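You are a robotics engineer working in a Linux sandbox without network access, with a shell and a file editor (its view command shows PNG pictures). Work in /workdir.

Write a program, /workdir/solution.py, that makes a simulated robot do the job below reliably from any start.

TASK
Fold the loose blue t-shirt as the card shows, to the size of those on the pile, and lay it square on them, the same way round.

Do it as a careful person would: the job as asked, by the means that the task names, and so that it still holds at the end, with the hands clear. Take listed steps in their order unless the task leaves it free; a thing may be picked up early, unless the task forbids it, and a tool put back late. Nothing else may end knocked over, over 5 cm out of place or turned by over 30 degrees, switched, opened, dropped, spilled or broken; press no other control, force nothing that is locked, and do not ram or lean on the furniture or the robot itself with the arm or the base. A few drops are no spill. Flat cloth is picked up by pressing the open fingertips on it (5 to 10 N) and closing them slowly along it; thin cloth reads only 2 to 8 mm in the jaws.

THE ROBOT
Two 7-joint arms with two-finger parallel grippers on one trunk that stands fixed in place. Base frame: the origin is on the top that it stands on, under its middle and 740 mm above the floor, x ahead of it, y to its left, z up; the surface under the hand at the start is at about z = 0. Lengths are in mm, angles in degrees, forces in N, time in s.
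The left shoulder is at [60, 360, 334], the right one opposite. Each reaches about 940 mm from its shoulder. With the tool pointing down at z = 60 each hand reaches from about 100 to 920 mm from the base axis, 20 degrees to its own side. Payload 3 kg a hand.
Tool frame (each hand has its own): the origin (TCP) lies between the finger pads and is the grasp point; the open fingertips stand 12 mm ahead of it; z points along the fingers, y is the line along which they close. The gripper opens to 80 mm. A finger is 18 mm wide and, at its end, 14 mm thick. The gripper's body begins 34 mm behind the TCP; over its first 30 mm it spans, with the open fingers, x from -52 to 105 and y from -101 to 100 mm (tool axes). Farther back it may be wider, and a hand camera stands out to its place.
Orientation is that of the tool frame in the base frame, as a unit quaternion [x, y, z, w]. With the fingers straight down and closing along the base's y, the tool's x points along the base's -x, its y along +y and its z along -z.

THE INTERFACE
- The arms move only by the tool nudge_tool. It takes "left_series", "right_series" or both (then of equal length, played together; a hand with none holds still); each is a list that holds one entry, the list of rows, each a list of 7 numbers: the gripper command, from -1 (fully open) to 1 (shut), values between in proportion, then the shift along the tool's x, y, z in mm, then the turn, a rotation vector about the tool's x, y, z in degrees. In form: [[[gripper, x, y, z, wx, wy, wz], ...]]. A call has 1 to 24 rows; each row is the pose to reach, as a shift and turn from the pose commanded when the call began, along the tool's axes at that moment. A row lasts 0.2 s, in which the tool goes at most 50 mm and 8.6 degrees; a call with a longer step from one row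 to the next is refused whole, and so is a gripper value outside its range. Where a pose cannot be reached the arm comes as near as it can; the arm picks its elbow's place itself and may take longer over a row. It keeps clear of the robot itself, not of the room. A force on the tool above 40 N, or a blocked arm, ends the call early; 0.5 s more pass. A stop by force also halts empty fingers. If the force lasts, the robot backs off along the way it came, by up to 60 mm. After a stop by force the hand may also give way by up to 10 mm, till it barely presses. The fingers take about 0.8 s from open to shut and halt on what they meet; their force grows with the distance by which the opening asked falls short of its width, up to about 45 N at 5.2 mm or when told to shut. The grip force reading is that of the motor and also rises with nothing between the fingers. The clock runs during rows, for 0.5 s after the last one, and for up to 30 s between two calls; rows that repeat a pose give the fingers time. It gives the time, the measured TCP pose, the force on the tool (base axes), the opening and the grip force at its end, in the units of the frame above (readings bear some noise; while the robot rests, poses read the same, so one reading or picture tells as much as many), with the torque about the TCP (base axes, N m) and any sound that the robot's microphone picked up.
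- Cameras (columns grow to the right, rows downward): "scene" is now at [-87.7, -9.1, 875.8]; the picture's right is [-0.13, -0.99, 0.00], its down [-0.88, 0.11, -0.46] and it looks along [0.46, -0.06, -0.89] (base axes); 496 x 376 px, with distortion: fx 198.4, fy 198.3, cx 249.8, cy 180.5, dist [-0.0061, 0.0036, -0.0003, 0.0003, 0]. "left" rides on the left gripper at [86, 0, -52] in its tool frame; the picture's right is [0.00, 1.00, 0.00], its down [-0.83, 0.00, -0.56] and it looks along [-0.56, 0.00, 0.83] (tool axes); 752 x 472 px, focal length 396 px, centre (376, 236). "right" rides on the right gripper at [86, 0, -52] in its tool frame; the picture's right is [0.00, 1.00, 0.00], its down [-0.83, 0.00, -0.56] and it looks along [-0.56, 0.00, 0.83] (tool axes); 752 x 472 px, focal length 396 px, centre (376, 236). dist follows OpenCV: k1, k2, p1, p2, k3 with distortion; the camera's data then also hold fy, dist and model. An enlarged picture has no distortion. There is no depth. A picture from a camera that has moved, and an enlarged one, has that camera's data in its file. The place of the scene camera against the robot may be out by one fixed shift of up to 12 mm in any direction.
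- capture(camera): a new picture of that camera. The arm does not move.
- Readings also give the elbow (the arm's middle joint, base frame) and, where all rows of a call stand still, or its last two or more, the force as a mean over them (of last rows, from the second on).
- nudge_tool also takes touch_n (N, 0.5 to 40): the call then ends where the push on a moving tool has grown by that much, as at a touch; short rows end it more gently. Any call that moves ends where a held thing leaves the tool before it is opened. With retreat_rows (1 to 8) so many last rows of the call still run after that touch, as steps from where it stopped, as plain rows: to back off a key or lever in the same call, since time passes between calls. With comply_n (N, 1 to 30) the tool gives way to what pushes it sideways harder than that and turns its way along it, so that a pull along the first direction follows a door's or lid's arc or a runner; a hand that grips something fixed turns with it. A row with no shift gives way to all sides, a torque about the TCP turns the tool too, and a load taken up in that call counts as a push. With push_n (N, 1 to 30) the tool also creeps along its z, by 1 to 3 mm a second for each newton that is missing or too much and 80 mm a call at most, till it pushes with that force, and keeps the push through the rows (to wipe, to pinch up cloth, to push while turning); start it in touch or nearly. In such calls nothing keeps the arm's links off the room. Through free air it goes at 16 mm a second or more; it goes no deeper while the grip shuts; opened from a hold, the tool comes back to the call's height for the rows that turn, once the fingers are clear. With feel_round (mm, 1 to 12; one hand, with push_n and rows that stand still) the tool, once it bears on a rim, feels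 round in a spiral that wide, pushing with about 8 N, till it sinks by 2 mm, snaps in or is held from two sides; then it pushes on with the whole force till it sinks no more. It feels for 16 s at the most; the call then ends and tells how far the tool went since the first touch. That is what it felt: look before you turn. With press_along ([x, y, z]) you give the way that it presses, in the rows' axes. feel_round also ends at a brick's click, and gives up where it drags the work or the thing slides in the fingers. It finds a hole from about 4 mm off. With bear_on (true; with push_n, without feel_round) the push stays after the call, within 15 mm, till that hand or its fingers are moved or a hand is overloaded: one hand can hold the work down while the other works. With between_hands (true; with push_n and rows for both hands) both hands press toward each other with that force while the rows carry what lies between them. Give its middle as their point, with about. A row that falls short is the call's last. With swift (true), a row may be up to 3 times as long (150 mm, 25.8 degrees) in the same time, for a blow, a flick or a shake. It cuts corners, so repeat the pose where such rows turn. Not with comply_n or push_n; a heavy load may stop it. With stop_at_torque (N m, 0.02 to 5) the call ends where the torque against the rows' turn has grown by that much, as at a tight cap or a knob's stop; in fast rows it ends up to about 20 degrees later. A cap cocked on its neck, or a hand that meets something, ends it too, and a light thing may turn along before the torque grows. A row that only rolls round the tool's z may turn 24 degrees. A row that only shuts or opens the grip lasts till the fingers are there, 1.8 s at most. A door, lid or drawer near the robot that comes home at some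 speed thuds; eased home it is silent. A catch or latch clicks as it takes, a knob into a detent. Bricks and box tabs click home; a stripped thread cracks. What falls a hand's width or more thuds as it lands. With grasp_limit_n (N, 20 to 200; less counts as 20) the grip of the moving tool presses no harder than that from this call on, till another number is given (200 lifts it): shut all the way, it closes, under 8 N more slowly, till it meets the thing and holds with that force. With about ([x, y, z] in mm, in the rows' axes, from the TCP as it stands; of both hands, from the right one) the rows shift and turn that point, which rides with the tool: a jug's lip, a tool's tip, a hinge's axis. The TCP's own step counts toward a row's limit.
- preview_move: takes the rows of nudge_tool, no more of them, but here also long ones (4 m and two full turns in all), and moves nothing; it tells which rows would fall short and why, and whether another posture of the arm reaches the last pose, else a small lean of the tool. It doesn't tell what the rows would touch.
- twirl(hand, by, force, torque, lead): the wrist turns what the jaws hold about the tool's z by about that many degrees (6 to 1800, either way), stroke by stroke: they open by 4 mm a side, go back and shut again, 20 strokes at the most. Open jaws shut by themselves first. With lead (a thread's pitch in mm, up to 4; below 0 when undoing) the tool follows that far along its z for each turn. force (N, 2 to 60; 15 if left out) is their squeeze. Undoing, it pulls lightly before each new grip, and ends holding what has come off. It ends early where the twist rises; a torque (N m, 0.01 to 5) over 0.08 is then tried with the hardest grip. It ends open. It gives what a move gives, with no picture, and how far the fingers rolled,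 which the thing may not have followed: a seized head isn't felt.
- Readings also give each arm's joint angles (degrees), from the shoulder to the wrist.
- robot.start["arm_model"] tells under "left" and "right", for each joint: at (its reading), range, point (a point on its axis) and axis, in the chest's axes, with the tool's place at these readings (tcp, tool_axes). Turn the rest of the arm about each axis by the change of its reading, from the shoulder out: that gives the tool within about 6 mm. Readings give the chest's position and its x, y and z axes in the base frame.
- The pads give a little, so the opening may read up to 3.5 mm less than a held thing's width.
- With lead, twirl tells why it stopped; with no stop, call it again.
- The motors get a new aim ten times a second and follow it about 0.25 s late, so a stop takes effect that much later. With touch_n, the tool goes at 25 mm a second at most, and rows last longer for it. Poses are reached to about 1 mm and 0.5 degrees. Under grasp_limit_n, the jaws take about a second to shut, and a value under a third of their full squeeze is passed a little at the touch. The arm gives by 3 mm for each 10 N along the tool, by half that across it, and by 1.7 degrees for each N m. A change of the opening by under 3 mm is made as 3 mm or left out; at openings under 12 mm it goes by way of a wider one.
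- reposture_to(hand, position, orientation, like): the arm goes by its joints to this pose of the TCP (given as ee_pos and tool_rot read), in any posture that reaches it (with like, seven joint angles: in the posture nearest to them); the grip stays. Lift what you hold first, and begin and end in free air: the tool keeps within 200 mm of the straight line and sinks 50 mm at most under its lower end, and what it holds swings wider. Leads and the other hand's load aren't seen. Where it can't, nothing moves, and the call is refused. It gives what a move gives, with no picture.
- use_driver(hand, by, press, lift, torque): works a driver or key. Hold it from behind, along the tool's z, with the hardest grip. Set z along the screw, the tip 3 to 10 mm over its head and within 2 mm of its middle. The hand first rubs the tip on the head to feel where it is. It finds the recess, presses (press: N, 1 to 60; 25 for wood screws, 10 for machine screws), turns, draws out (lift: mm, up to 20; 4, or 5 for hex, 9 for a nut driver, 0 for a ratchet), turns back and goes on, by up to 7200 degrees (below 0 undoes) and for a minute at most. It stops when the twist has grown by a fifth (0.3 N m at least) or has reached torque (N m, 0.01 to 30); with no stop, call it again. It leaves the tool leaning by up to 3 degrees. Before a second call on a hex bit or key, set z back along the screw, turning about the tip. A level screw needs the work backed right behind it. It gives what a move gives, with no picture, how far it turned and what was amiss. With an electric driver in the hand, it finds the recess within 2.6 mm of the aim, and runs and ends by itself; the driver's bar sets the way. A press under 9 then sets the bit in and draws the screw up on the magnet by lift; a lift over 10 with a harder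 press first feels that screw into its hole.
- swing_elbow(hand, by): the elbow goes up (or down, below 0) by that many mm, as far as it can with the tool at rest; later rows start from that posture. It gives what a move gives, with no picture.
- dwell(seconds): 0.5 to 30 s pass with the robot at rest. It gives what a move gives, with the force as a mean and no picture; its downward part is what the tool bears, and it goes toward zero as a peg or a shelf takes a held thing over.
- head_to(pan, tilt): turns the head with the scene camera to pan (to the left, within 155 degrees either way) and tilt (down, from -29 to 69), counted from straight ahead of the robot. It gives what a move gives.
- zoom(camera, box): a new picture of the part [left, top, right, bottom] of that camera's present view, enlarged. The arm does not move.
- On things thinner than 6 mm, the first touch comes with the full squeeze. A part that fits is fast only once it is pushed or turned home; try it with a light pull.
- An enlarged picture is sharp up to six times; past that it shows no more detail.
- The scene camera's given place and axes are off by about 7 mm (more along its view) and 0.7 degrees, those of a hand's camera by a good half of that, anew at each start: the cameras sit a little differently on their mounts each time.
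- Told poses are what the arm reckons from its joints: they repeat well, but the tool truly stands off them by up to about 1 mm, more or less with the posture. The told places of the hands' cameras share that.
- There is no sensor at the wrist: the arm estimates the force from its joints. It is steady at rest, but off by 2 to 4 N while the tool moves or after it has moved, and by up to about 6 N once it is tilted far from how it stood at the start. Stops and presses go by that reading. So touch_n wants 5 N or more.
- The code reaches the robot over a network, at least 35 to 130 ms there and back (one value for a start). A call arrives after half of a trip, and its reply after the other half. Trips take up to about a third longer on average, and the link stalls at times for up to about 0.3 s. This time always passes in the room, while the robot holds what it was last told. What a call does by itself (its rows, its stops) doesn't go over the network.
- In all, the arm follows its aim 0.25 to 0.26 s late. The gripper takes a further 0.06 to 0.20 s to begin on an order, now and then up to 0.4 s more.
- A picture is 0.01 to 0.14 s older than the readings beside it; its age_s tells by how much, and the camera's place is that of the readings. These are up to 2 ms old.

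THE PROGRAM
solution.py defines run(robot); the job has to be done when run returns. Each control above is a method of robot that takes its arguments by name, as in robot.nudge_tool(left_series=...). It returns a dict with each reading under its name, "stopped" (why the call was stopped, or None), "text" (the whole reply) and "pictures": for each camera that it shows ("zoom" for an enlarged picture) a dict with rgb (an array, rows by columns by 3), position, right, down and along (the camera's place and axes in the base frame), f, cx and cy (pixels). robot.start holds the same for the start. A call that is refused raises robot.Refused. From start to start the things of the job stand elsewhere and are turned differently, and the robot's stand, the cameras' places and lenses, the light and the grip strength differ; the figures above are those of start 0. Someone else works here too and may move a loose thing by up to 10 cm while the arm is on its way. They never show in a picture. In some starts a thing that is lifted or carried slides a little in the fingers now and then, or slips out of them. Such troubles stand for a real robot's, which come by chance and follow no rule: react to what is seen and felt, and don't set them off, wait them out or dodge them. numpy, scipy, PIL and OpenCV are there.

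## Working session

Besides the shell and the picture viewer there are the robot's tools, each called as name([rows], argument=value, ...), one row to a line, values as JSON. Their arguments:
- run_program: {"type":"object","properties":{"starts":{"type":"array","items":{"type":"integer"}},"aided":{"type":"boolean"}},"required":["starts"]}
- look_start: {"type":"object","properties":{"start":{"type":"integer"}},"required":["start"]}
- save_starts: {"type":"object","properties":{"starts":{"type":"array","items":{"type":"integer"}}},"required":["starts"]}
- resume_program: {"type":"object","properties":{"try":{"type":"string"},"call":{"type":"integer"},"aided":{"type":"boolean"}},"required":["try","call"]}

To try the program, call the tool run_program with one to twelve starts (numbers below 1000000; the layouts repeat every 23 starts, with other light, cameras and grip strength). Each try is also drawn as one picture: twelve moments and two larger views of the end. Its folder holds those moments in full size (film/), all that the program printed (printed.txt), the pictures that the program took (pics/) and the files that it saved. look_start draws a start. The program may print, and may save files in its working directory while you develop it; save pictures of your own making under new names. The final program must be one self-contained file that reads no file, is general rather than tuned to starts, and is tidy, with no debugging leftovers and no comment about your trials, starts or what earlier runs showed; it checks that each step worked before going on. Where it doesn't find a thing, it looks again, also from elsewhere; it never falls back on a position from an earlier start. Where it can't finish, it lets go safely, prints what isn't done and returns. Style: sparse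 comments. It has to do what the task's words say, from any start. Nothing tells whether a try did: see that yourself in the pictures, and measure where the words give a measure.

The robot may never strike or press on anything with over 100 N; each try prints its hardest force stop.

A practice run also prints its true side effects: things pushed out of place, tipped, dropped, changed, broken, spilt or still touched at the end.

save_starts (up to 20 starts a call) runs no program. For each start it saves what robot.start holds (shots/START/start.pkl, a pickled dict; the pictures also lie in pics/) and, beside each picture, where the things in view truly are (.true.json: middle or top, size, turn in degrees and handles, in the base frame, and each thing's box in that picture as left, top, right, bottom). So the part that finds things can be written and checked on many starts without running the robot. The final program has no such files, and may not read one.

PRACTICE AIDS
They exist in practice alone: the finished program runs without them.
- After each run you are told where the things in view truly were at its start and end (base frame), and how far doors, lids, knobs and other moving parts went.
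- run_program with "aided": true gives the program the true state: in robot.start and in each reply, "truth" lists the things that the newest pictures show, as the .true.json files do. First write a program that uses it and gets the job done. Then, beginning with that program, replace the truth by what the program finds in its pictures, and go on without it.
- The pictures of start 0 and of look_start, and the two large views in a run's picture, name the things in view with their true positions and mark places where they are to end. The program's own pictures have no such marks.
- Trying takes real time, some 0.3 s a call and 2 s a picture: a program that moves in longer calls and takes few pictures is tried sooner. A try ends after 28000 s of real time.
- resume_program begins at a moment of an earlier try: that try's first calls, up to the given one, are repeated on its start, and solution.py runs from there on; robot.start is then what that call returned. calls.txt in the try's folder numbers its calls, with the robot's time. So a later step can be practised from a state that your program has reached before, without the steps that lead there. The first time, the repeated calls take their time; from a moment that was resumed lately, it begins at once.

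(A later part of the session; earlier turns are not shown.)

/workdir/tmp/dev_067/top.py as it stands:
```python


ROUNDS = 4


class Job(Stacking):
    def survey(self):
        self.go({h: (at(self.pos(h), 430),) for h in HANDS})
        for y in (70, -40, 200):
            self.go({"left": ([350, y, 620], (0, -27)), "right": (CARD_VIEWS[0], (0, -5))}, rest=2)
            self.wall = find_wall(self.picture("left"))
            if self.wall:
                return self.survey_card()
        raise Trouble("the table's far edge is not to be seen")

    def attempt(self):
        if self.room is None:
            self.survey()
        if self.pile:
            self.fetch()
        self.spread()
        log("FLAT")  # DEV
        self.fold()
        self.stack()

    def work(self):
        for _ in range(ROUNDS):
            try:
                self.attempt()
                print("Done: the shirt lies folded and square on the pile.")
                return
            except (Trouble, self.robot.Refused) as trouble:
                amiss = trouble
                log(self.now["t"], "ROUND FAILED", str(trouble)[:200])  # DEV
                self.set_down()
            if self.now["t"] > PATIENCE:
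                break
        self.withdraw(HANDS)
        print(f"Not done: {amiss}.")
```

```bash
cd /workdir; cat dev/job.py dev/spread.py
```

```text
class Spot:
    """A place on the cloth's edge and the way out of the cloth there; a corner also has the way to its tip."""

    def __init__(self, p, out, tip=None, inset=12.0, opening=36.0, thick=2.4):
        self.seen = self.p = np.array(p, float)
        self.out, self.inset, self.opening, self.thick = unit(out), inset, opening, thick
        self.tip = None if tip is None else unit(tip)
        self.aside = np.zeros(2) if tip is None else 22 * (self.tip - self.out * (self.tip @ self.out))
        self.hover, self.shift, self.limit = np.zeros(2), np.zeros(2), np.inf

    def middle(self):
        """Where the fingers go; beyond the limit in x they keep farther from the tip."""
        p = self.p - self.inset * self.out - self.aside
        return p - unit(self.aside) * max(p[0] - self.limit, 0)

    def above(self, z=100):
        return at(self.middle() + self.hover, self.thick + z)


def near_yaw(yaw, play=(10, 20, 30)):
    """Yaws round a wanted one, each with its cost."""
    return {yaw + d: 1.2 * abs(d) for d in (0, *play, *np.negative(play))}


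def either_way(h, p, out, play=(15, 30, 45)):
    """The yaws with which a hand at p closes about along out."""
    mid = heading(p - FOOT[h]) - 30 * SIDE[h]
    return {mid + wrap(yaw - mid): cost for s in (90, -90) for yaw, cost in near_yaw(heading(out) + s, play).items()}


def pair(x, y, z, span, down=0.0):
    half = perp(along(down)) * span / 2
    return {"left": at((x, y) + half, z), "right": at((x, y) - half, z)}


class Hands(Arms):
    """Looking at the shirt, pinching it and carrying it."""

    def __init__(self, robot):
        super().__init__(robot)
        self.wall = self.room = self.pile = self.top = self.shape = None
        self.pads = {h: [PADS] + [find_pads(p) for c, p in robot.start["pictures"].items() if c == h] for h in HANDS}

    def withdraw(self, hands):
        """Brings empty hands up, away from the wall and to their own side, without turning them."""
        near, far = sorted(HANDS, key=lambda h: self.pos(h)[0])
        gap = self.pos(far) - self.pos(near)
        if len(hands) == 2 and gap[0] > 200 and SIDE[far] * gap[1] < 200 and self.pos(far)[2] < 300:
            x, y, z = self.pos(near)
            self.move({near: [([x, y, max(z, 70)], None, OPEN), ([max(x, 325), SIDE[near] * 150, max(z, 90)],)]})
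        ways, wall = {}, self.wall or np.inf
        for h in hands:
            x, y, z = self.pos(h)
            if z < 370 or x > wall - 200:
                aside = [np.clip(x, 300, wall - 260), SIDE[h] * max(SIDE[h] * y, 130), max(z, 380)]
                ways[h] = [([min(x, wall - 75), y, max(z, 110)],), (aside, None, OPEN)]
        if ways:
            self.move(ways)

    def station(self, places):
        """Brings empty hands to (place, turn), in a natural posture."""
        self.withdraw(places)
        plain = {h: (*place, OPEN) for h, place in places.items() if abs(self.now[h + "_joint angles"][4]) < 125}
        if plain:
            self.move(plain, rest=1)
        for h, (goal, turn) in places.items():
            like = self.posture(h, goal, turn)
            astray = abs(self.now[h + "_joint angles"][2] - like[2]) > 12 or dist(self.aim[h][:5], np.r_[goal, turn]) > 5
            if astray and not self.reposture(h, goal, turn, like):
                clear = [350, 250 * SIDE[h], 400]
                self.reposture(h, clear, (0, 0), self.posture(h, clear, (0, 0)))
                self.move({h: (goal, turn, OPEN)}, rest=1)

    def picture(self, h):
        reply = self.robot.capture(camera=h)
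        self.reply = reply  # DEV
        pic = reply["pictures"][h]
        if self.width(h) > 78:
            self.pads[h].append(find_pads(pic))
        pic = remounted(pic, np.median(self.pads[h], 0))
        self.pic = pic  # DEV
        return pic

    def see(self, pic, z=3.0):
        """Finds the loose shirt in a picture; False if it is not there or runs out of it."""
        self.top = top_view(pic, z)
        mask = ndi.binary_fill_holes(largest(blue(self.top) & self.room.free))
        self.shape = Shape(mask)
        shown = top_view(pic, z, np.ones(np.shape(pic["rgb"])[:2], np.uint8)) > 0
        return self.shape.area > 12000 and shown[ndi.binary_dilation(mask, iterations=3)].all()

    def look(self, near=False):
        far = self.wall - 290
        for x, y in [(far, 70), (340, 70), (340, -90), (far, 240)][near:]:
            self.station({"left": ([x, y, 620], (0, -27)), "right": ([360, -420, 430], (0, 0))})
            whole = self.see(self.picture("left"))
            keep(self, self.tag)  # DEV
            if whole:
                return
        if self.shape.area < 12000:
            raise Trouble("the shirt is not to be seen")

    def approach(self, h, spot, yaws, leans):
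        turn, margin = self.room.turn(h, [spot.above(12), spot.above()], yaws, leans)
        log("  take", h, spot.middle(), np.array(turn), margin)  # DEV
        if margin < -8:
            raise Trouble("the cloth is out of reach")
        return turn

    def take(self, spots, yaws, leans=LEANS, via=None):
        """Pinches the cloth's edge at one spot for each hand, after a close look at it."""
        turns = {h: self.approach(h, s, yaws[h], leans) for h, s in spots.items()}
        ways = {h: [(s.above(240) if via is None else via, turns[h], jaws(s.opening)), (s.above(),)] for h, s in spots.items()}
        if len(spots) == 2 and (spots["left"].p - spots["right"].p)[1] < 100:
            first = max(HANDS, key=lambda h: spots[h].p[0])
            if first == "right":
                self.go({"left": ([330, 260, 420], (0, 0))})
            self.go({first: ways.pop(first)})
        self.go(ways, rest=1)
        self.upright(spots)
        self.grasp(spots, leans)

    def grasp(self, spots, leans):
        """Looks closely from above the spots and pinches them, a little deeper after a miss."""
        for attempt in range(3):
            if attempt:
                self.go({h: [(None, None, jaws(s.opening)), (self.pos(h) + [0, 0, 30],), (s.above(),)] for h, s in spots.items()}, rest=1)
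            for h, s in spots.items():
                self.aim_at(h, s)
                s.inset += 8 * (attempt > 0)
            self.pinch(spots, {h: self.approach(h, s, {self.turn(h)[0]: 0}, leans) for h, s in spots.items()})
            spots = {h: s for h, s in spots.items() if not self.holds(h)}
            if not spots:
                return
        raise Trouble("the cloth is not in the fingers")

    def pinch(self, spots, turns):
        low = {h: 12 * np.cos(np.radians(t[1])) + 9 * abs(np.sin(np.radians(t[1]))) + spots[h].thick - 1.6 for h, t in turns.items()}
        self.go({h: (at(s.middle(), low[h] + 22), turns[h]) for h, s in spots.items()})
        down = {h: [(at(s.middle(), low[h] + z),) for z in (10, 5, 0)] for h, s in spots.items()}
        if not self.move(down, touch_n=16):
            for h in spots:
                if self.now[h + "_wrist_force"][2] < 10:
                    self.move({h: down[h][-1]}, step=5, touch_n=12)
        self.go({h: (None, None, SHUT) for h in spots}, rest=1)
        log("  pinch", self.now["t"], {h: (self.now[h + "_ee_pos"], self.width(h), self.now[h + "_wrist_force"][2]) for h in spots})  # DEV

    def aim_at(self, h, s):
        """Moves a spot to where the hand's own camera shows it."""
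        top = top_view(self.picture(h), s.thick)
        close = Shape(blue(top))
        s.shift = self.shape.shift(close.mask, (warmth(top) > 0.1) & ~hull(largest(close.mask)), s.seen)
        p = close.edge(s.seen + s.shift, s.out) if s.tip is None else close.tip(s.seen + s.shift, s.tip, 30)
        log("  fine", h, s.shift, None if p is None else p - s.seen)  # DEV
        if p is None or dist(p, s.seen) > 45:
            raise Trouble("the cloth is not where it was")
        s.p = p

    def lift(self, hands, z):
        ways = {h: [(self.pos(h) + [0, 0, 8],), (at(self.pos(h), z),)] for h in hands}
        if not self.move(ways):
            self.go(ways, step=15)
        self.holding(hands)

    def holding(self, hands):
        if not all(map(self.holds, hands)):
            raise Trouble("the cloth is not in the fingers")

    def carry(self, path, yaws, leans=LEANS, **options):
        """Moves the hands through places {hand: place}, each with the yaw given for it and the lean that it needs or has."""
        ways = {h: [] for h in path[0]}
        for places, yaw in zip(path, yaws if isinstance(yaws, list) else [yaws] * len(path)):
            for h in ways:
                turn, margin = self.room.turn(h, [places[h]], {yaw[h]: 0}, leans or [self.turn(h)[1]])
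                if margin < 5: log("  tight", h, places[h], np.array(turn), margin)  # DEV
                ways[h].append((places[h], turn))
        self.go(ways, **options)
        self.holding(ways)

    def let_go(self, hands=HANDS, comb=(0, 0)):
        self.go({h: [(None, None, jaws(26)), (self.pos(h) + at(comb, 2),), (self.pos(h) + at(comb, 45),)] for h in hands})

    def set_down(self):
        """After a mishap: lays down what a hand still holds and opens both."""
        held = [h for h in HANDS if self.holds(h)]
        high = [h for h in held if self.pos(h)[2] > 120]
        if held == ["right"] and self.pos("right")[1] < -330:
            self.move({"right": (at(self.pos("right"), min(self.pos("right")[2], 110)),)}, touch_n=15)
        elif len(held) == 1 and high:
            h, other = HANDS[::SIDE[held[0]]]
            self.station({other: ([360, -420 * SIDE[h], 430], (0, 0))})
            self.move({h: [([380, -20 * SIDE[h], self.pos(h)[2]], (0, 0)), ([400, 60 + 160 * SIDE[h], 40],)]})
        elif high:
            x = np.mean([self.pos(h)[0] for h in held])
            self.move({h: (at(self.pos(h) + [np.clip(x, 330, 520) - x, 0, 0], 60),) for h in held})
        self.move({h: [(None, None, jaws(40)), (self.pos(h) + [0, 0, 50 * (self.pos(h)[2] < 200)],)] for h in HANDS})


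# The hanging shirt is drawn out along the table between these distances from the robot.
NEAREST, FARTHEST, COLLAR_Y = 100.0, 650.0, -15.0
# The robot's seconds after which it does not begin anew.
PATIENCE = 1800


class Spreading(Hands):
    """Step 1 of the card: the shirt ends flat and face down, with its hem by the wall."""

    def spread(self):
        sides, tried = itertools.cycle((90, 180, 135, 225, 45, 180, 270)), [None]
        while self.now["t"] < PATIENCE:
            turn = len(tried) - 1  # DEV
            self.tag = f"s{turn}"  # DEV
            self.look(near=self.shape is None)
            body, hem = self.hem()
            frame = body or self.shoulders()
            face_up = frame and self.print_shows(frame, 190 if body else 110)
            sleeves = frame and self.sleeve_tips(frame, face_up)
            ready = body and not face_up and abs(wrap(body.heading)) < 90
            log(self.now["t"], "STATE", turn, "area", self.shape.area / AREA, "up", face_up, "body", body and round(body.heading), "frame", frame and round(frame.heading), "sleeves", bool(sleeves))  # DEV
            sketch(self, f"s{turn}", body, None if body else frame, list(hem or ()) + list(sleeves or ())[:1])  # DEV
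            if ready and self.lies_flat(body):
                return
            try:
                if ready and tried[-1] != "hem":
                    tried.append("hem")
                    self.hang_by_hem(hem, body)
                elif sleeves and tried[-1] != "sleeves" and abs(wrap(heading(sleeves[0] - sleeves[1]) - 90)) < 60:
                    tried.append("sleeves")
                    self.hang_by_sleeves(sleeves)
                elif sleeves and tried[-2:] != ["lead"] * 2:
                    tried.append("lead")
                    self.open_out(sleeves[0], unit(sleeves[0] - sleeves[1]))
                else:
                    tried.append("corner")
                    self.open_out(*self.corner(next(sides)))
            except (Trouble, self.robot.Refused) as trouble:
                log(self.now["t"], "TROUBLE", str(trouble)[:200])  # DEV
                self.set_down()
        raise Trouble("the shirt does not come to lie flat")

    def print_shows(self, frame, start):
        top = cv2.GaussianBlur(self.top.astype(np.float32), (0, 0), 0.7)
        red, inner = top[..., 0] / (top[..., 2] + 5), self.shape.depth > 12
        v, u = frame.own(points(inner & (red > np.median(red[inner]) + 0.2))).T
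        return bool(((np.abs(v) < 80) & (u > start) & (u < 320)).sum() * CELL ** 2 > 400)

    def hem(self):
        """The place of the lower body, if it lies open, and the hem's corners on its sides +1 and -1."""
        found = [(0.0, None, None)]
        for body in self.shape.fits(BODY, AHEAD, 2) + self.shape.fits(BODY, np.add(AHEAD, 180), 2):
            corners = [self.shape.tip(body.table(HALF[-2] * [s, 1]), np.array([s, 0.8]) @ body.axes, 70) for s in (1, -1)]
            off = np.abs(self.shape.inside(body.table(BODY[0])))
            wings = self.shape.inside(body.table([(s * 185, u) for s in (1, -1) for u in range(90, 200, 10)])).reshape(2, -1).max(1)
            log("  hem", body.heading, np.percentile(off, [50, 80, 100]), wings)  # DEV
            if all(c is not None for c in corners) and np.percentile(off, 80) < 20 and off.max() < 60 and wings.min() > -12:
                found.append((self.shape.agreement(body, BODY, 12).mean() + 0.01 * np.minimum(wings, 10).sum(), body, corners))
        return max(found, key=lambda f: f[0])[1:]

    def shoulders(self):
        """The place of collar and shoulders, if they lie open between the sleeves."""
        middle = np.abs(TOP[0][:, 0]) < 140
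        frames = [self.shape.refine(f, TOP) for f in self.shape.fits(SHIRT) + self.shape.fits(TOP)]
        found = [(self.shape.agreement(f, TOP)[middle].mean(), f) for f in frames if self.sleeve_tips(f, False)]
        log("  shoulders", [round(float(f[0]), 2) for f in found])  # DEV
        return max([(0.7, None)] + found, key=lambda f: f[0])[1]

    def sleeve_tips(self, frame, face_up):
        """Both sleeve tips, or None; with the first in the left hand, the shirt hangs facing the robot."""
        sides = (-1, 1) if face_up else (1, -1)
        tips = [self.shape.tip(frame.table([s * 245, 115]), s * frame.side, 85) for s in sides]
        return tips if all(t is not None for t in tips) and dist(*tips) > 400 and self.shape.area > 0.45 * AREA else None

    def lies_flat(self, body):
        top = self.shape.refine(self.shape.fits(SHIRT, AHEAD)[0], TOP)
        shoulders = np.abs(self.shape.inside(top.table(TOP[0][np.abs(TOP[0][:, 0]) < 110]))).max()
        hem = np.abs(self.shape.inside(body.table([(v, HALF[-1, 1]) for v in range(-110, 111, 20)]))).max()
        across, short = body.own(top.origin)
        log("  flat", shoulders, hem, across, short, wrap(top.heading - body.heading))  # DEV
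        return (abs(wrap(body.heading)) < 14 and abs(wrap(top.heading - body.heading)) < 7 and self.shape.area > 0.85 * AREA
                and shoulders < 26 and hem < 14 and abs(across) < 35 and -35 < short < 20)

    def corner(self, toward):
        """A sharp corner that the left hand reaches, on one side of the cloth if there is one."""
        def worth(corner):
            p, out, sharp = corner
            margin = self.room.turn("left", [at(p - 16 * out, 14)], either_way("left", p, out))[1]
            return 0.5 * sharp + unit(p - self.shape.points.mean(0)) @ along(toward) - 3 * (margin < 0)
        return max(self.shape.corners(), key=worth)[:2]

    def open_out(self, p, out):
        """Hangs the shirt by one corner, then by that and the one that hung lowest."""
        log("OPEN_OUT", p, out)  # DEV
        self.take({"left": Spot(p, out, out, inset=16, opening=44, thick=3.5)}, {"left": either_way("left", p, out)})
        foot, head = np.array([270, max(self.room.right, -110)]), np.array([self.wall - 190, 0.0])
        head[1] = foot[1] + np.sqrt(570 ** 2 - (head - foot)[0] ** 2)
        way = unit(head - foot)
        yaw = {"left": heading(way) - 90}
        self.go({"left": (at(self.pos("left") + [40 * (p[0] < 200), 0, 0], 150),)})
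        self.carry([{"left": at(foot, 620)}], yaw, smooth=True)
        self.carry([{"left": at(foot + s * way, z)} for s, z in ((0, 545), (60, 515), (490, 100), (570, 30))], yaw)
        self.station({"right": (at(foot + [70, 0], 430), (0, -20))})
        self.see(self.picture("right"))
        keep(self, "rope")  # DEV
        p = max((c[0] for c in self.shape.corners()), key=lambda c: dist(c, head))
        out = unit(p - head)
        sketch(self, "rope", marks=[p])  # DEV
        self.take({"right": Spot(p, out, out, thick=3)}, {"right": near_yaw(heading(out) + 90)})
        end = self.wall - 92
        start = max(end - 395, 255)
        self.lay_wide([(start, 420)], [(start, 365), (start + 50, 333), (end - 110, 130), (end, 24)])

    def hang_by_sleeves(self, tips):
        """Lays the shirt out toward the robot, which leaves its hem smooth by the wall."""
        log("SLEEVES", np.array(tips))  # DEV
        spots = {h: Spot(p, p - q, p - q, inset=14, opening=40, thick=3) for h, p, q in zip(HANDS, tips, tips[::-1])}
        self.take(spots, dict.fromkeys(HANDS, near_yaw(heading(tips[0] - tips[1]) - 90, (15, 30, 45))))
        start = self.wall - 105
        end = max(start - 345, 285)
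        self.lay_wide([(start, 430)], [(start, 375), (start - 50, 340), (end + 80, 130), (end, 45)])

    def lay_wide(self, hang, lay):
        """Lifts two far corners and lays out what hangs between them; the ways are lists of (x, z)."""
        span = min(self.raise_pair(100) - 4, 500)
        y = max(self.room.right + span / 2, 0)
        log("  span", span)  # DEV
        for way in ([(340, 430)] + hang, lay):
            self.carry([pair(x, y, z, span) for x, z in way], dict.fromkeys(HANDS, 0), smooth=True)
        self.let_go()

    def hang_by_hem(self, corners, body):
        """Lifts the shirt clear by its hem and draws it out along the table, clear of the card."""
        log("HEM", np.array(corners))  # DEV
        spots = {h: Spot(p, SIDE[h] * body.side, SIDE[h] * body.side + body.down) for h, p in zip(HANDS, corners)}
        self.take(spots, dict.fromkeys(HANDS, near_yaw(body.heading, (10, 20))))
        span, far = self.raise_pair(70) + 6, min(self.wall - 66, FARTHEST)
        slope = (self.room.middle - COLLAR_Y) / (far - NEAREST)
        down = float(np.degrees(np.arctan(slope)))
        end = far - slope * span / 2
        early = max(end - NEAREST - 465, 0)
        ways = [[(end - 90, 250), (end - 60, 495)],
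                [(end - 60, 495), (NEAREST, 495)],
                [(NEAREST, 462), (NEAREST + early + 55, 410), (end - 110, 130), (end, 24)]]
        log("  span", span)  # DEV
        for way in ways:
            self.carry([pair(x, COLLAR_Y + slope * (x - NEAREST), z, span, down) for x, z in way], dict.fromkeys(HANDS, down), smooth=True)
        self.let_go()

    def raise_pair(self, z):
        self.lift(HANDS, z)
        return dist(*map(self.pos, HANDS))
```

```bash
cd /workdir; cat dev/fold.py dev/stack.py dev/top.py
```

```text
# Where the first fold line runs at the sleeve and at the hem, and how far the second is from the edge that it leaves.
FIRST_LINE, SECOND_LINE = np.array([92.0, 101.0]), np.array([193.0, 210.0])
SLEEVE, HEM = 100.0, 440.0
# The lower down a sleeve is held, the more slack its shoulder keeps.
SLEEVE_MIDDLE, SLACK = 130.0, 0.16
# The last fold: share of the way, height, yaw and lean of the hands.
ROLL = [(0.14, 65, 118, 20), (0.45, 100, 85, 10), (0.72, 115, 55, 12), (0.92, 56, 42, 16), (0.97, 41, 39, 17), (1, 32, 37, 18)]
# The least distance at which the two hands do not touch at its end.
ROLL_SPAN = 161
# The collar half slides back when the shirt is towed, so it is laid to the left and beyond the hem, and the collar left in it.
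AHEAD_OF_TOW, COLLAR_LEFT = (8, 14), 5.5
# The way into its postures: hand, place, turn and joints. With the left elbow far out, the two wrists keep apart.
POSTURES = [("left", (300, -55, 345), (-68, -19), (-28, 12, 93, 114, -12, 86, 2)),
            ("left", (310, 120, 230), (-135, 26), (-77, 72, 103, 157, -48, 64, -62)),
            ("right", (310, -120, 230), (135, 26), (43, -16, -8, 160, 32, 47, -125))]


class Folding(Spreading):
    """Steps 2 to 4 of the card."""

    def fold(self):
        top = self.shape.refine(self.shape.fits(SHIRT, AHEAD)[0], TOP)
        frame = Frame(top.origin, heading(self.hem()[0].table(HALF[-1]) - top.origin))
        self.fold_side(frame, 1, FIRST_LINE)
        self.fold_side(frame, -1, SECOND_LINE - [self.edge_at(frame, 1, u) for u in (SLEEVE, HEM)])
        if abs(self.collar(frame) - COLLAR_LEFT) > 10:
            raise Trouble("the collar is not in the middle")
        self.fold_over()

    def collar(self, frame):
        """How far the neck lies to the left of the middle between the side folds."""
        neck = frame.own(self.shape.refine(frame, NECK, (20, 14, 9, 6, 4)).table(HALF[0]))[0]
        middle = np.mean([side * self.edge_at(frame, side, u) for side in (1, -1) for u in (40, 70, 100)])
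        log("COLLAR", neck - middle, np.mean([self.edge_at(frame, 1, u) + self.edge_at(frame, -1, u) for u in (40, 70, 100)]))  # DEV
        return neck - middle

    def edge_at(self, frame, side, u):
        own = frame.own(self.shape.points)
        return (side * own[np.abs(own[:, 1] - u) < 12, 0]).max(initial=0)

    def length(self, frame):
        own = frame.own(self.shape.points)
        return np.percentile(own[np.abs(own[:, 0]) < 60, 1], 99.7)

    def retry(self, step, done, what):
        """Does a step, and again if the shirt has stayed as it was."""
        for _ in range(3):
            before = self.shape.area
            try:
                step()
            except Trouble as trouble:
                log(self.now["t"], "TROUBLE", str(trouble)[:200])  # DEV
                self.set_down()
            self.tag = "side" if "side" in what else "pack"  # DEV
            self.look()
            sketch(self, self.tag)  # DEV
            if done():
                return
            if abs(self.shape.area / before - 1) > 0.05:
                break
        raise Trouble(what + " did not come out neat")

    def fold_side(self, frame, side, lines):
        def straight():
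            stations = np.arange(60, 460, 20)
            off = np.array([self.edge_at(frame, side, u) for u in stations]) - np.interp(stations, (SLEEVE, HEM), lines)
            log("  edges", lines, *[np.array([self.edge_at(frame, s, u) for u in (60, 100, 160, 245, 340, 440)]) for s in (1, -1)], self.length(frame))  # DEV
            return np.abs(off).max() < 30
        self.retry(lambda: self.turn_in(frame, side, lines), straight, "a side's fold")

    def turn_in(self, frame, side, lines):
        """Folds one side in: the arm on that side takes the hem's corner, the other the sleeve."""
        own, other = HANDS[::side]
        out, to_tip = side * frame.side, side * np.array([0.95, 0.1]) @ frame.axes
        sleeve = self.shape.tip(frame.table([side * 230, 100]), to_tip, 75)
        corner = self.shape.tip(frame.table([side * 165, self.length(frame)]), out + frame.down, 70)
        if sleeve is None or corner is None:
            raise Trouble("the side is not there")
        spots = {other: Spot(sleeve, out, to_tip, inset=14, thick=3), own: Spot(corner, out, out + frame.down, inset=10)}
        spots[own].limit = self.wall - 56 - max(-130 * out[0], 0)
        yaws = dict.fromkeys(HANDS, {frame.heading: 0})
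        self.go({own: (at(corner - 70 * frame.down + 30 * out, 400), (frame.heading, 0)),
                 other: (at(frame.table([-side * 130, 130]), 300), (frame.heading, 0))})
        self.upright(HANDS)
        self.take({other: spots[other]}, yaws, [np.clip((sleeve[0] - 250) / 4, 0, 12)], via=at(frame.table([0, 130]), 130))
        self.take({own: spots[own]}, yaws, (0, 6, 12))
        ways = {}
        for (h, spot), line in zip(spots.items(), lines):
            grip = self.pos(h)[:2]
            v, u = frame.own(grip - spot.shift)
            beyond = side * v - line + SLACK * (u - SLEEVE_MIDDLE) * (h == other)
            ways[h] = self.arch(grip, grip - 2 * beyond * out, 22 if side > 0 else 28)
        self.carry([{h: ways[h][i] for h in HANDS} for i in range(4)], dict.fromkeys(HANDS, frame.heading), None, step=30)
        self.let_go()

    @staticmethod
    def arch(start, goal, end):
        """A pointed arch, on which the flap stays slack and does not pull at its fold."""
        top = 16 + 0.4 * dist(start, goal)
        return [at(start + (goal - start) * t, z) for t, z in ((0.25, 8 + top / 2), (0.5, top), (0.75, (top + end) / 2), (1, end))]

    def fold_over(self):
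        def square():
            frame, size = box_frame(self.shape.points, 0)
            face_up = self.print_shows(Frame(frame.table([0, size[1] / 2]), frame.heading + 180), 110)
            log("PACK", size, self.shape.area / size.prod(), face_up)  # DEV
            return np.abs(size - SIZE + 5).max() < TOLERANCE and self.shape.area > 0.88 * size.prod() and face_up
        self.retry(self.collar_to_hem, square, "the last fold")

    def strip(self):
        """The middle line of the shirt with its sides in, from the collar tips on."""
        frame = box_frame(self.shape.points, 0)[0]
        frame = Frame(frame.table([0, frame.own(self.shape.points)[:, 1].min()]), frame.heading)
        us = np.arange(60, 450, 30)
        slope, v = np.polyfit(us, [(self.edge_at(frame, 1, u) - self.edge_at(frame, -1, u)) / 2 for u in us], 1)
        return Frame(frame.table([v, 0]), frame.heading + np.degrees(slope))

    def collar_to_hem(self):
        """Rolls the collar half over onto the hem half, low enough to keep the sleeves shut in."""
        frame, spots = self.strip(), {}
        for h, side in SIDE.items():
            v = self.edge_at(frame, side, 70)
            p = self.shape.edge(frame.table([side * (v - 16), 35]), -frame.down, 60)
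            if p is None:
                raise Trouble("the shoulder is not there")
            spots[h] = Spot(p + np.array([side * 16, 4]) @ frame.axes, np.array([side, -1]) @ frame.axes, inset=10, opening=40, thick=4.5)
            spots[h].hover = np.array([85, -20])
        self.go({"left": ([300, 150, 540], (0, 0))})
        if not all(self.reposture(*posture) for posture in POSTURES):
            raise Trouble("the arms do not get into their postures")
        yaws = {"left": min(frame.heading, 3) - 135, "right": frame.heading + 135}
        self.go({h: (s.above(), (yaws[h], 26), jaws(s.opening)) for h, s in spots.items()}, rest=1)
        self.grasp(spots, [26])
        shift = np.mean([s.shift for s in spots.values()], 0)
        starts = np.array([self.pos(h)[:2] for h in HANDS])
        v, u = frame.own(starts - shift).T
        v = v.mean() + np.array([1, -1]) * ROLL_SPAN / 2
        goals = frame.table(np.c_[v, self.length(frame) - u] + AHEAD_OF_TOW) + shift
        limits = self.wall - 62 + np.array([1.45, -1.45]) * frame.heading
        goals -= frame.down * max((goals[:, 0] - limits).max(), 0)
        log("  span", dist(*starts), v, u, self.length(frame), goals, limits)  # DEV
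        self.go({h: [(at(p + t * (goal - p), z), (frame.heading - yaw * SIDE[h], lean)) for t, z, yaw, lean in ROLL]
                 for h, p, goal in zip(HANDS, starts, goals)}, step=45)
        self.holding(HANDS)
        self.let_go()


# The fingers' height over the pile, by the way that is left to go.
TOW_LEFT, TOW_HEIGHT = (0, 24, 75, 150, 225, 420, 560), (28, 50, 85, 95, 85, 60, 0)
# The shirt stretches behind the fingers; the aim allows for it.
LANDING = (-3, 4)
# How far the cloth may stick up, and how near it may come to the middle of the arm's foot.
LUMP, FOOT_CLEAR = 16.0, 92.0
CARD_VIEWS = ([270, -400, 500], [270, -520, 520], [300, -250, 520])


def off_foot(p):
    """The nearest place to p over which the right hand moves freely past its own arm."""
    return FOOT["right"] + unit(p - FOOT["right"]) * max(dist(p, FOOT["right"]), 300)


def foot_gap(dots):
    return float(np.linalg.norm(dots - FOOT["right"], axis=1).min()) - FOOT_CLEAR


class Stacking(Folding):
    """Brings the folded shirt onto the pile."""

    def stack(self):
        start, size = box_frame(self.shape.points, 0)
        self.survey_card()
        self.survey_pile()
        self.station({"right": ([330, -330, 400], (-45, 0))})
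        self.tow(start, size)
        self.square_up()

    def survey_card(self):
        for place in CARD_VIEWS:
            if dist(self.pos("right"), place) > 5:
                self.station({"right": (place, (0, -5))})
            card = find_card(self.picture("right"), self.wall)
            if card:
                self.room = Room(self.wall, card)
                log("room", self.wall, card.origin, card.heading)  # DEV
                return
        raise Trouble("the card is not to be seen")

    def look_down(self, p):
        """A picture of a place, from as nearly above it as the right arm gets."""
        x = max(p[0] + 53, 170)
        self.station({"right": ([x, p[1], 480], (0, -27 - np.degrees((x - 53 - p[0]) / 500)))})
        return self.picture("right")

    def survey_pile(self):
        for place in ((140, -600), (140, -780), (400, -650)):
            mask = pile_mask(top_view(self.look_down(place), 50))
            if mask.sum() * CELL ** 2 > 20000:
                pics = [self.look_down(points(mask).mean(0) + [0, d]) for d in (50, -50)]
                self.pile = self.room.pile = Pile(pics)
                pickle.dump(dict(pics=pics, truth=self.reply.get("truth")), open("pile.pkl", "wb")); log("pile", self.pile.origin, self.pile.heading, self.pile.height, self.pile_truth())  # DEV
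                return
        raise Trouble("the pile is not to be seen")

    def pile_truth(self):  # DEV
        return [(t["centre"], t["yaw"] + 90) for t in self.reply.get("truth") or [] if t["name"].startswith("folded") and t["centre"][2] > 45]  # DEV

    def tow(self, start, size):
        """Tows the shirt by the outer corner of its fold, which keeps its layers together."""
        out = np.array([-1, -1]) @ start.axes
        corner = self.shape.tip(start.table(-size / 2), out, 60)
        if corner is None:
            raise Trouble("the fold has no corner")
        spot = Spot(corner, out, out, inset=20, opening=44, thick=6)
        self.take({"right": spot}, {"right": near_yaw(heading(out) + 90, (10, 20))})
        start, yaw = Frame(start.origin + spot.shift, start.heading), self.turn("right")[0]
        aside = unit(self.pile.origin - FOOT["right"]) * np.clip(18 - foot_gap(self.pile.shape.points), 0, 7)
        hand, pull = tow_plan(start, self.pos("right")[:2], Frame(self.pile.table(LANDING) + aside, self.pile.heading), self.room)
        gone = np.linspace(0, len(hand) - 1, len(hand)) * dist(*hand[:2])
        log("TOW", start.origin, start.heading, size, start.own(hand[0]), hand[-1], gone[-1])  # DEV
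        pickle.dump(dict(hand=hand, pull=pull, start=(start.origin, start.heading), size=size, pile=(self.pile.origin, self.pile.heading, self.pile.height), card=(self.room.card.origin, self.room.card.heading)), open(fresh("plan"), "wb"))  # DEV
        heights = np.minimum(self.pile.height + np.interp(gone[-1] - gone, TOW_LEFT, TOW_HEIGHT), 40 + 0.8 * gone)
        self.carry([{"right": at(p, z)} for p, z in zip(hand, heights)], [{"right": yaw + a} for a in pull - pull[0]], step=45)
        self.leave(10 * along(pull[-1]))

    def leave(self, comb=(0, 0)):
        self.let_go(["right"], comb)
        self.rise()

    def rise(self):
        self.move({"right": (at(off_foot(self.pos("right")[:2]), 400), (self.turn("right")[0], 0), OPEN)})

    def load(self):
        pics = [self.look_down(self.pile.origin + d) for d in ([0, 60], [60, 0], [0, 0])]
        pickle.dump(dict(pics=pics[::-1], truth=self.reply.get("truth"), pile=(self.pile.origin, self.pile.heading, self.pile.height)), open(fresh("tow"), "wb"))  # DEV
        t = shirt_truth(self.reply)  # DEV
        if t: log("   END", self.pile.own(t["corners"]).round().astype(int), "top", t["top_z"], "neck", self.pile.own(t["neck"]).round(), self.pile_truth())  # DEV
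        return Load(self.pile, pics[::-1])

    def load_corner(self, dots, out):
        """The spot of a load that lies farthest one way, the hand's turn there and its margin."""
        spot = Spot(dots[dots @ out > (dots @ out).max() - 3].mean(0), out, out, inset=14, opening=40)
        spot.thick = self.pile.height + 2 if self.pile.shape.inside(spot.middle())[0] > -30 else 3
        return spot, *self.room.turn("right", [spot.above(12), spot.above()], either_way("right", spot.p, out, (15, 30)))

    def hover(self, p, turn, opening):
        """Brings the right hand to a place over the pile, round its own foot; True if it got there."""
        over = off_foot(p[:2])
        way = [(at(over, 400), (turn[0], 0), jaws(opening)), (at((over + p[:2]) / 2, 240), turn), (p, turn)]
        return self.move({"right": way if self.pos("right")[2] > 300 else way[-1]})

    def nip(self, spot, turn):
        """Pinches a spot by the pile; False if the hand does not get there or stays empty."""
        try:
            if self.hover(spot.above(60), turn, spot.opening):
                self.pinch({"right": spot}, {"right": turn})
        except Trouble:
            return False
        return self.holds("right")

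    def square_up(self):
        """Measures how the shirt lies on the pile, pulls a corner that is short of its place and pats down lumps."""
        pulls = pats = 2
        while True:
            load = self.load()
            frame, size = box_frame(load.dots, self.pile.heading)
            off, up = self.fault(load.dots, frame, frame), load.heights - np.median(load.heights)
            own = self.pile.own(load.dots)
            edges = np.abs(np.r_[-own.min(0), own.max(0)] - np.tile(SIZE, 2) / 2).max()
            log(self.now["t"], "LANDED", self.pile.own(frame.origin), frame.heading - self.pile.heading, size, off, own.min(0), own.max(0), edges, filled(load.dots, size), "foot", foot_gap(load.dots), "up", up.max(), self.pile.own(load.inner[up.argmax()]))  # DEV
            if np.abs(size - SIZE).max() > TOLERANCE or filled(load.dots, size) < 0.86:
                raise Trouble("the shirt does not lie neatly on the pile")
            if max(off + 4, edges) > TOLERANCE - 2 and pulls and self.tug(load.dots, frame):
                pulls -= 1
            elif max(off, edges) > TOLERANCE:
                raise Trouble("the shirt does not lie square on the pile")
            elif up.max() > LUMP - 5 and pats and self.pat(load.inner, up):
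                pats -= 1
            elif up.max() > LUMP:
                raise Trouble("the shirt does not lie smooth")
            else:
                return

    def fault(self, dots, frame, end):
        """How far a load is from its place once its frame lies at end; nearness to the arm's foot counts as well."""
        return max(misplaced(end, self.pile), TOLERANCE - 2 * foot_gap(end.table(frame.own(dots))))

    def tug(self, dots, frame):
        """Pulls at the corner that helps most; False if none does."""
        rim = cv2.convexHull(dots.astype(np.float32))[:, 0]
        found = [(self.fault(rim, frame, frame) - 3, None, None, None)]
        for corner in CORNERS:
            spot, turn, margin = self.load_corner(dots, unit(np.sign(corner) @ frame.axes))
            if margin > 0:
                found += [(self.fault(rim, frame, end) + 0.05 * dist(way, 0), spot, turn, way) for way, end in tugs(frame, spot.middle())]
        _, spot, turn, way = min(found, key=lambda f: f[0])
        if spot is None:
            return False
        log("TUG", self.pile.own(spot.p), way @ self.pile.axes.T, _)  # DEV
        if self.nip(spot, turn):
            self.move({"right": [(self.pos("right") + at((way - 6 * spot.out) * t, z),) for t, z in ((0.2, 8), (0.8, 12), (1, 6))]}, step=10)
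        self.leave(4 * spot.out)
        return True

    def pat(self, xy, up):
        """Presses the highest places down with the fingertips; False if the hand reaches none."""
        top, count = self.pile.height, 0
        while count < 3 and up.max() > 7:
            p = xy[up.argmax()]
            turn, margin = self.room.turn("right", [at(p, top + 14), at(p, top + 75)], dict.fromkeys(range(-90, 61, 30), 0), range(-42, 43, 6))
            if margin > 0: log("PAT", self.pile.own(p), up.max(), np.array(turn), margin)  # DEV
            up = np.where(np.linalg.norm(xy - p, axis=1) < (40 if margin > 0 else 10), 0, up)
            if margin > 0:
                count += 1
                if self.hover(at(p, top + 75), turn, 14) and self.move({"right": (at(p, top + 45),)}):
                    self.move({"right": [(at(p, top + z),) for z in (35, 28, 22, 18, 14)]}, touch_n=14)
                    self.move({"right": (at(p, top + 80),)})
        if count:
            self.rise()
        return count > 0

    def fetch(self):
        """Lifts the shirt off the pile, or from beside it, and lays it on the open table again."""
        for toward in (-135, -45, -90, 0, 180, 45):
            dots = self.load().dots
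            if len(dots) * CELL ** 2 < 8000:
                return
            spot, turn, margin = self.load_corner(dots, along(self.pile.heading + toward))
            log("FETCH", spot.p, np.array(turn), margin)  # DEV
            if margin > 0 and self.nip(spot, turn):
                over = off_foot(dots.mean(0))
                way = [at(spot.middle(), 150), at(over, 420), at(over, 560), [230, -540, 600], [290, -360, 600], [300, -60, 600], [450, 40, 200], [520, 60, 40]]
                self.carry([{"right": p} for p in way], [{"right": turn[0] * t} for t in (1, 0.8, 0.6, 0.3, 0, 0, 0, 0)])
                return self.let_go(["right"])
            if margin > 0:
                self.leave()
        raise Trouble("the shirt does not come off the pile")


ROUNDS = 6


class Job(Stacking):
    def survey(self):
        self.go({h: (at(self.pos(h), 430),) for h in HANDS})
        for y in (70, -40, 200):
            self.go({"left": ([350, y, 620], (0, -27)), "right": (CARD_VIEWS[0], (0, -5))}, rest=2)
            self.wall = find_wall(self.picture("left"))
            if self.wall:
                return self.survey_card()
        raise Trouble("the table's far edge is not to be seen")

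    def attempt(self):
        if self.room is None:
            self.survey()
        if self.pile:
            self.fetch()
        self.spread()
        log("FLAT")  # DEV
        self.fold()
        self.stack()

    def work(self):
        for _ in range(ROUNDS):
            try:
                self.attempt()
                print("Done: the shirt lies folded and square on the pile.")
                return
            except (Trouble, self.robot.Refused) as trouble:
                amiss = trouble
                log(self.now["t"], "ROUND FAILED", str(trouble)[:200])  # DEV
                self.set_down()
            if self.now["t"] > PATIENCE:
                break
        self.withdraw(HANDS)
        print(f"Not done: {amiss}.")
```

```bash
cd /workdir; cat tmp/t77.py; echo ------; cat tmp/t78.py; echo -----; cat dev/dbg.py dev/devlib.py dev/main.py dev/mock.py dev/off.py
```

```text
exec(open('/workdir/dev/off.py').read()); exec(open('/workdir/dev/see.py').read()); import pickle,os,re
for f in sorted(glob.glob('runs/06[78]_start*')):
    wall=float(open(f+'/log.txt').readline().split()[1]); out=[]; pads={h:[PADS] for h in HANDS}
    for p in sorted(glob.glob(f+'/pics/*_left.png')+glob.glob(f+'/pics/*_right.png'))[:40]:
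        pic=load(p); h=p.split('_')[-1][:-4]
        if pic['position'][2]>300: pads[h].append(find_pads(pic))
        if pic['position'][2]>250 or pic['position'][0]<wall-260 or pic['along'][0]<0.2: continue
        pic=remounted(pic,np.median(pads[h],0)); top=top_view(pic,0); shown=top_view(pic,0,np.ones(pic['rgb'].shape[:2],np.uint8))>0
        bare=ndi.binary_opening(wood(top),iterations=2)&(abs(MAP[...,0]-wall)<30); cols=np.nonzero(bare.any(0)&shown[int((MAP_X-wall-20)/2)])[0]
        e=MAP[bare[:,cols].argmax(0),0,0]; out.append(f"{h[0]}{np.median(e):.0f}({np.percentile(e,20):.0f},{np.percentile(e,80):.0f})" if len(e) else '-')
    print(int(f.split('start')[1])%23,f[5:],wall,*out)
------
exec(open('/workdir/dev/off.py').read()); exec(open('/workdir/dev/see.py').read()); import pickle,os,re
def juts(own):
    out=[]
    for a,b in (own.T,own.T[::-1]):
        lanes=np.digitize(a,np.linspace(a.min()+10,a.max()-10,30))
        for s in (1,-1):
            e=ndi.maximum(s*b,lanes,range(1,30)); out.append((s*b).max()-np.percentile(e,70))
    return np.array(out)
res=[];g=np.stack(np.meshgrid(np.arange(140,-140,-1.25),np.arange(150,-150,-1.25)),-1)
for f in sorted(glob.glob('runs/06[02378]_start*')):
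    if not os.path.exists(f+'/tow0.pkl') or not os.path.exists(f+'/pile.pkl'): continue
    pile=Pile(pickle.load(open(f+'/pile.pkl','rb'))['pics']); T=sorted(glob.glob(f+'/tow*.pkl'),key=lambda s:int(re.findall(r'tow(\d+)',s)[0]))
    for t in {T[0],T[-1]}:
        d=pickle.load(open(t,'rb')); L=Load(pile,d['pics'])
        try: F,size=box_frame(L.dots,pile.heading)
        except Trouble: continue
        if abs(size-SIZE).max()>25: continue
        own=F.own(L.dots); j=juts(own); p=np.r_[own.max(0)-np.percentile(own,98,axis=0),np.percentile(own,2,axis=0)-own.min(0)]
        pic=d['pics'][0]; im=cv2.remap(pic['rgb'],project(pic,np.dstack([F.table(g),np.full(g.shape[:2],78.)])).astype(np.float32),None,cv2.INTER_LINEAR)[:,:,::-1].copy(); im=cv2.convertScaleAbs(im,alpha=150/np.median(im[40:90,60:160,0]))
        cv2.putText(im,f"{t[5:-4].replace('start','').replace('/tow','.')} {j.round().astype(int)}",(2,12),0,0.42,(0,0,0),1); res.append((j.max(),p.max(),im))
    pj=juts(pile.own(pile.shape.points))
print('pile',pj.round()); J=np.array([r[:2] for r in res]); print(len(J),np.percentile(J,[10,50,75,90,95,100],axis=0).round(1).T)
res.sort(key=lambda r:-r[0]); ims=[r[2] for r in res[:16]]; cv2.imwrite('tmp/m.png',np.vstack([np.hstack(ims[:8]),np.hstack(ims[8:])]))
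-----
import time, builtins, pickle, traceback
T0 = time.time()
def log(*a):
    with open("log.txt", "a") as f: builtins.print(*[np.round(x, 1).tolist() if isinstance(x, np.ndarray) else (round(float(x), 2) if isinstance(x, (float, np.floating)) else x) for x in a], file=f)
def trace(s, part, options):
    r = s.now
    with open("trace.txt", "a") as f:
        f.write(f"{r['t']} w{time.time()-T0:.0f} n{len(next(iter(part.values())))} {options} " + " | ".join(f"{h[0]} {r[h+'_ee_pos']} e{np.round(s.measured(h)-s.aim[h][:6],0).tolist()} q{[round(v) for v in r[h+'_joint angles']]} w{r[h+'_grip_width']} g{r[h+'_gripper_force']} F{r[h+'_wrist_force']}" for h in part) + "\n")
    if r["stopped"] and "as much as was asked" not in r["stopped"]: log(r["t"], "STOP", r["stopped"][:120])
    for h in part:
        if (dist(s.measured(h), s.aim[h][:6]) > 8 and not options) or h + " hand out of reach" in r["text"]: log(r["t"], "SHORT", h, s.measured(h), "aim", s.aim[h][:6], r[h + "_joint angles"], " / ".join(l[-90:] for l in r["text"].split("\n") if h + " hand out of" in l)[:300])
def shirt_truth(r):
    for t in (r.get("truth") or []):
        if t["name"] == "blue t-shirt": return t
_n = [0]
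def save(top, tag, marks=(), t=None, lines=(), crop=(50, 560)):
    im = top[:, :, ::-1].copy()
    for l in lines: cv2.polylines(im, [np.round(map_px(l) * 16).astype(np.int32)], True, (0, 255, 255), 1, cv2.LINE_AA, 4)
    for p in marks: cv2.circle(im, tuple(int(round(v)) for v in map_px(p)), 3, (0, 0, 255), -1)
    if t:
        log("   truth", [[int(v) for v in p] for p in t["own_corners"] + [t["neck"]]], "top", t["top_z"], "corners", [[int(v) for v in p[:2]] for p in t["corners"]])
        for p, s in zip(t["own_corners"] + [t["neck"]], ["H1", "H2", "S1", "S2", "N"]):
            q = tuple(int(round(v)) for v in map_px(p)); cv2.circle(im, q, 2, (0, 255, 0), -1); cv2.putText(im, s, q, 0, 0.4, (0, 255, 0), 1)
    _n[0] += 1
    cv2.imwrite(f"v{_n[0]:02d}_{tag}.png", im[:400 if crop[1] < 600 else None, crop[0]:crop[1]])
def which(robot):
    xs = [549.7,572.2,484.4,509.5,484.8,549.0,551.6,556.5,534.3,576.9,522.3,636.5,558.0,601.2,601.6,549.6,524.6,514.8,551.5,569.3,607.2,554.9,516.5]
    return int(np.argmin(np.abs(np.array(xs) - robot.start["left_ee_pos"][0])))

def keep(j, tag):
    _n[0] += 1
    pickle.dump(dict(pic=j.pic, truth=j.reply.get("truth"), wall=j.room.wall, card=(j.room.card.origin, j.room.card.heading)), open(f"k{_n[0]:02d}_{tag}.pkl", "wb"))
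def sketch(j, tag, frame=None, top=None, marks=(), lines=(), crop=(50, 560)):
    full = np.vstack([HALF, HALF[::-1] * [-1, 1]]); _n[0] -= 1
    save(j.top, tag, marks, shirt_truth(j.reply), list(lines) + ([frame.table(full)] if frame else []) + ([top.table(full[full[:, 1] < 60])] if top else []), crop)
def fresh(tag):
    import os
    return next(f"{tag}{i}.pkl" for i in range(99) if not os.path.exists(f"{tag}{i}.pkl"))


def scan(j, tag):
    """Stereo pictures of the package on the table."""
    j.see(j.pic); f = j.package(0)[0]; x = min(f.origin[0] - 60, j.room.wall - 230); pics = []
    for dx, dy in ((0, 0), (0, 60), (-60, 0), (0, -60)):
        j.go({"left": ([x + dx, f.origin[1] + dy, 400], (0, -18))}, rest=1); pics.append(j.picture("left"))
    pickle.dump(dict(pics=pics, truth=j.reply.get("truth"), pile=(f.origin, f.heading, 0)), open(f"{tag}.pkl", "wb"))
def resume(robot, wall=None, card=((450, -450), 0)):
    j = Job(robot)
    if wall: j.room = Room(wall, Frame(*card))
    else: j.survey()
    return j


def run(robot):
    try: Job(robot).work()
    except Exception: log("CRASH", traceback.format_exc()[-900:])
"""usage: mock.py startK world... ; world = png (crop 50:560 top view) | pkl | m:png (mirrored) | flat | strip | half | pack"""
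import sys, os, pickle, shutil, runpy, numpy as np, cv2
from scipy.spatial.transform import Rotation as Rot
os.chdir('/workdir'); G = runpy.run_path('solution.py'); MAP, top_view, map_px, Frame, HALF = (G[k] for k in ('MAP', 'top_view', 'map_px', 'Frame', 'HALF'))
K = int(sys.argv[1]); S = pickle.load(open(f'runs/041_start{K}/survey.pkl', 'rb')); START = pickle.load(open(f'shots/{K}/start.pkl', 'rb'))
wall = G['find_wall'](S['over'][0])
def poly(im, P, c=(25, 62, 120)): cv2.fillPoly(im, [np.round(map_px(np.array(P, float)) * 8).astype(np.int32)], c, cv2.LINE_AA, 3); return im
def empty():
    im = np.zeros((470, 820, 3), np.uint8); im[:] = (150, 120, 80); im[MAP[..., 0] > wall] = 150; return im
def world(n):
    f = Frame((wall - 535, 5), 1.5); full = np.vstack([HALF, HALF[::-1] * [-1, 1]])
    if n == 'flat': return poly(empty(), f.table(full))
    if n in ('half', 'halfr'): return poly(empty(), f.table(np.c_[np.clip(full[:, 0], *((-999, 104) if n == 'half' else (-104, 999))), full[:, 1]]))
    if n == 'T2': return poly(empty(), f.table(np.c_[full[:, 0], np.maximum(full[:, 1], 112)]))
    if n == 'strip': return poly(empty(), f.table(np.c_[np.clip(full[:, 0], -104, 104), full[:, 1]]))
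    if n == 'pack': return poly(poly(empty(), f.table([(104, 236), (104, 472), (-104, 472), (-104, 236)])), f.table([(40, 260), (40, 340), (-40, 340), (-40, 260)]), (150, 110, 40))
    if n.endswith('pkl'): return top_view(pickle.load(open(n, 'rb'))['pic'])
    im = empty(); a = cv2.imread(n.split(':')[-1])[:, :, ::-1]; im[:a.shape[0], 50:50 + a.shape[1]] = a
    return np.roll(im[:, ::-1], -119 - 105, 1).copy() if n.startswith('m:') else im
W = [top_view(S['over'][0])] + [world(n) for n in sys.argv[2:]]
class Robot:
    class Refused(Exception): pass
    def __init__(s):
        s.start = START; s.r = {k: v for k, v in START.items() if k != 'pictures'}; s.i = 0; s.n = 0; s.r['stopped'] = None; s.r['text'] = ''; s.g = dict(left=-1, right=-1)
    def nudge_tool(s, touch_n=None, **k):
        rel = False; s.r['stopped'] = None
        for h in s.g:
            if h + '_series' not in k: continue
            rows = np.array(k[h + '_series'][0]); assert len(rows) <= 24; d = np.diff(np.vstack([np.zeros(7), rows]), axis=0)
            assert np.linalg.norm(d[:, 1:4], axis=1).max() <= 50, 'step'
            R = Rot.from_rotvec(np.vstack([np.zeros(3), rows[:, 4:]]), degrees=True); assert np.degrees((R[:-1].inv() * R[1:]).magnitude()).max() <= 8.6, 'turn'
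            assert np.abs(rows[:, 0]).max() <= 1
            q = Rot.from_quat(s.r[h + '_tool_rot']); p = s.r[h + '_ee_pos'] + q.apply(rows[-1, 1:4])
            if touch_n and p[1] < -400 and p[2] < 74 and rows[-1, 0] > 0.5: p[2] = 74; s.r['stopped'] = 'touch: as much as was asked'
            Rr = (q * R).as_matrix(); yw = np.degrees(np.unwrap(np.r_[np.arctan2(-q.as_matrix()[1, 0], -q.as_matrix()[0, 0]), np.arctan2(-Rr[:, 1, 0], -Rr[:, 0, 0])]))
            j = list(s.r[h + '_joint angles']); j[6] += G['SIDE'][h] * (yw[-1] - yw[0]); s.r[h + '_joint angles'] = j
            s.r[h + '_ee_pos'] = p.round(1).tolist(); s.r[h + '_tool_rot'] = (q * R[-1]).as_quat().tolist()
            rel |= s.g[h] == 1 and rows[-1, 0] < 1; s.g[h] = rows[-1, 0]; s.r[h + '_grip_width'] = max(3, (1 - s.g[h]) * 40)
        s.i += rel; s.r['t'] = round(s.r['t'] + .2 * len(rows) + .6, 1); return dict(s.r)
    def reposture_to(s, hand, position, orientation, like=None):
        s.r[hand + '_joint angles'] = like; s.r[hand + '_ee_pos'] = position; s.r[hand + '_tool_rot'] = orientation; return dict(s.r)
    def swing_elbow(s, hand, by): return dict(s.r)
    def dwell(s, seconds): return dict(s.r)
    def capture(s, camera):
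        s.n += 1; q = Rot.from_quat(s.r[camera + '_tool_rot'])
        if (camera == 'right' and np.allclose(s.r['right_ee_pos'], [270, -400, 500], atol=2)): return dict(pictures={camera: S['card'][0]})
        pic = dict(position=s.r[camera + '_ee_pos'] + q.apply([86, 0, -52]), right=q.apply([0, 1, 0]), down=q.apply([-.829, 0, -.559]), along=q.apply([-.559, 0, .829]), f=396, cx=376, cy=236)
        w = W[min(s.i, len(W) - 1)]; z = 3
        if s.g['left'] == 1 and s.g['right'] < 1 and s.r['left_ee_pos'][1] > 280:
            p = np.array(s.r['left_ee_pos'][:2]); f = Frame(p, G['heading']([270, -110] - p)); w = poly(empty(), f.table([(0, 0), (90, 400), (0, 540), (-90, 400)]))
        if pic['position'][1] < -430 and s.g[camera] < 1: w = top_view(S['pile0'][0], 54); z = 54
        v, u = np.indices((472, 752)); d = pic['along'] + ((u - 375.5) / 396)[..., None] * pic['right'] + ((v - 235.5) / 396)[..., None] * pic['down']
        P = pic['position'] + d * ((z - pic['position'][2]) / np.minimum(d[..., 2], -1e-3))[..., None]
        pic['rgb'] = cv2.remap(w, map_px(P[..., :2]).astype(np.float32), None, cv2.INTER_LINEAR); return dict(pictures={camera: pic})
shutil.rmtree('tmp/mock', ignore_errors=True); os.makedirs('tmp/mock'); os.chdir('tmp/mock')
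if os.environ.get('LOAD'):
    L = [pickle.load(open('/workdir/' + os.environ['LOAD'] + f'/{n}.pkl', 'rb')) for n in ('pile', 'tow0')]; P = G['Pile'](L[0]['pics']); L0 = G['Load'](P, L[1]['pics']); dots = P.own(L0.dots); xy, up = L0.inner, L0.heights
    def init(s, pile, pics): s.pile = pile; s.dots = pile.table(dots); s.inner = pile.table(P.own(xy)); s.heights = up
    G['Load'].__init__ = init
G['Job'].work.__globals__['PATIENCE'] = float(os.environ.get('T', 300))
G['run'](Robot())
import json, sys, glob
exec(open("/workdir/dev/core.py").read()); exec(open("/workdir/dev/fit.py").read()); exec(open("/workdir/dev/room.py").read())
def load(path):
    d = json.load(open(path[:-4] + '.json'))
    d = d.get('camera', d) if 'position' not in d else d
    pic = {k: (np.array(v) if isinstance(v, list) else v) for k, v in d.items()}
    pic['rgb'] = cv2.imread(path)[:, :, ::-1].copy()
    return pic
```

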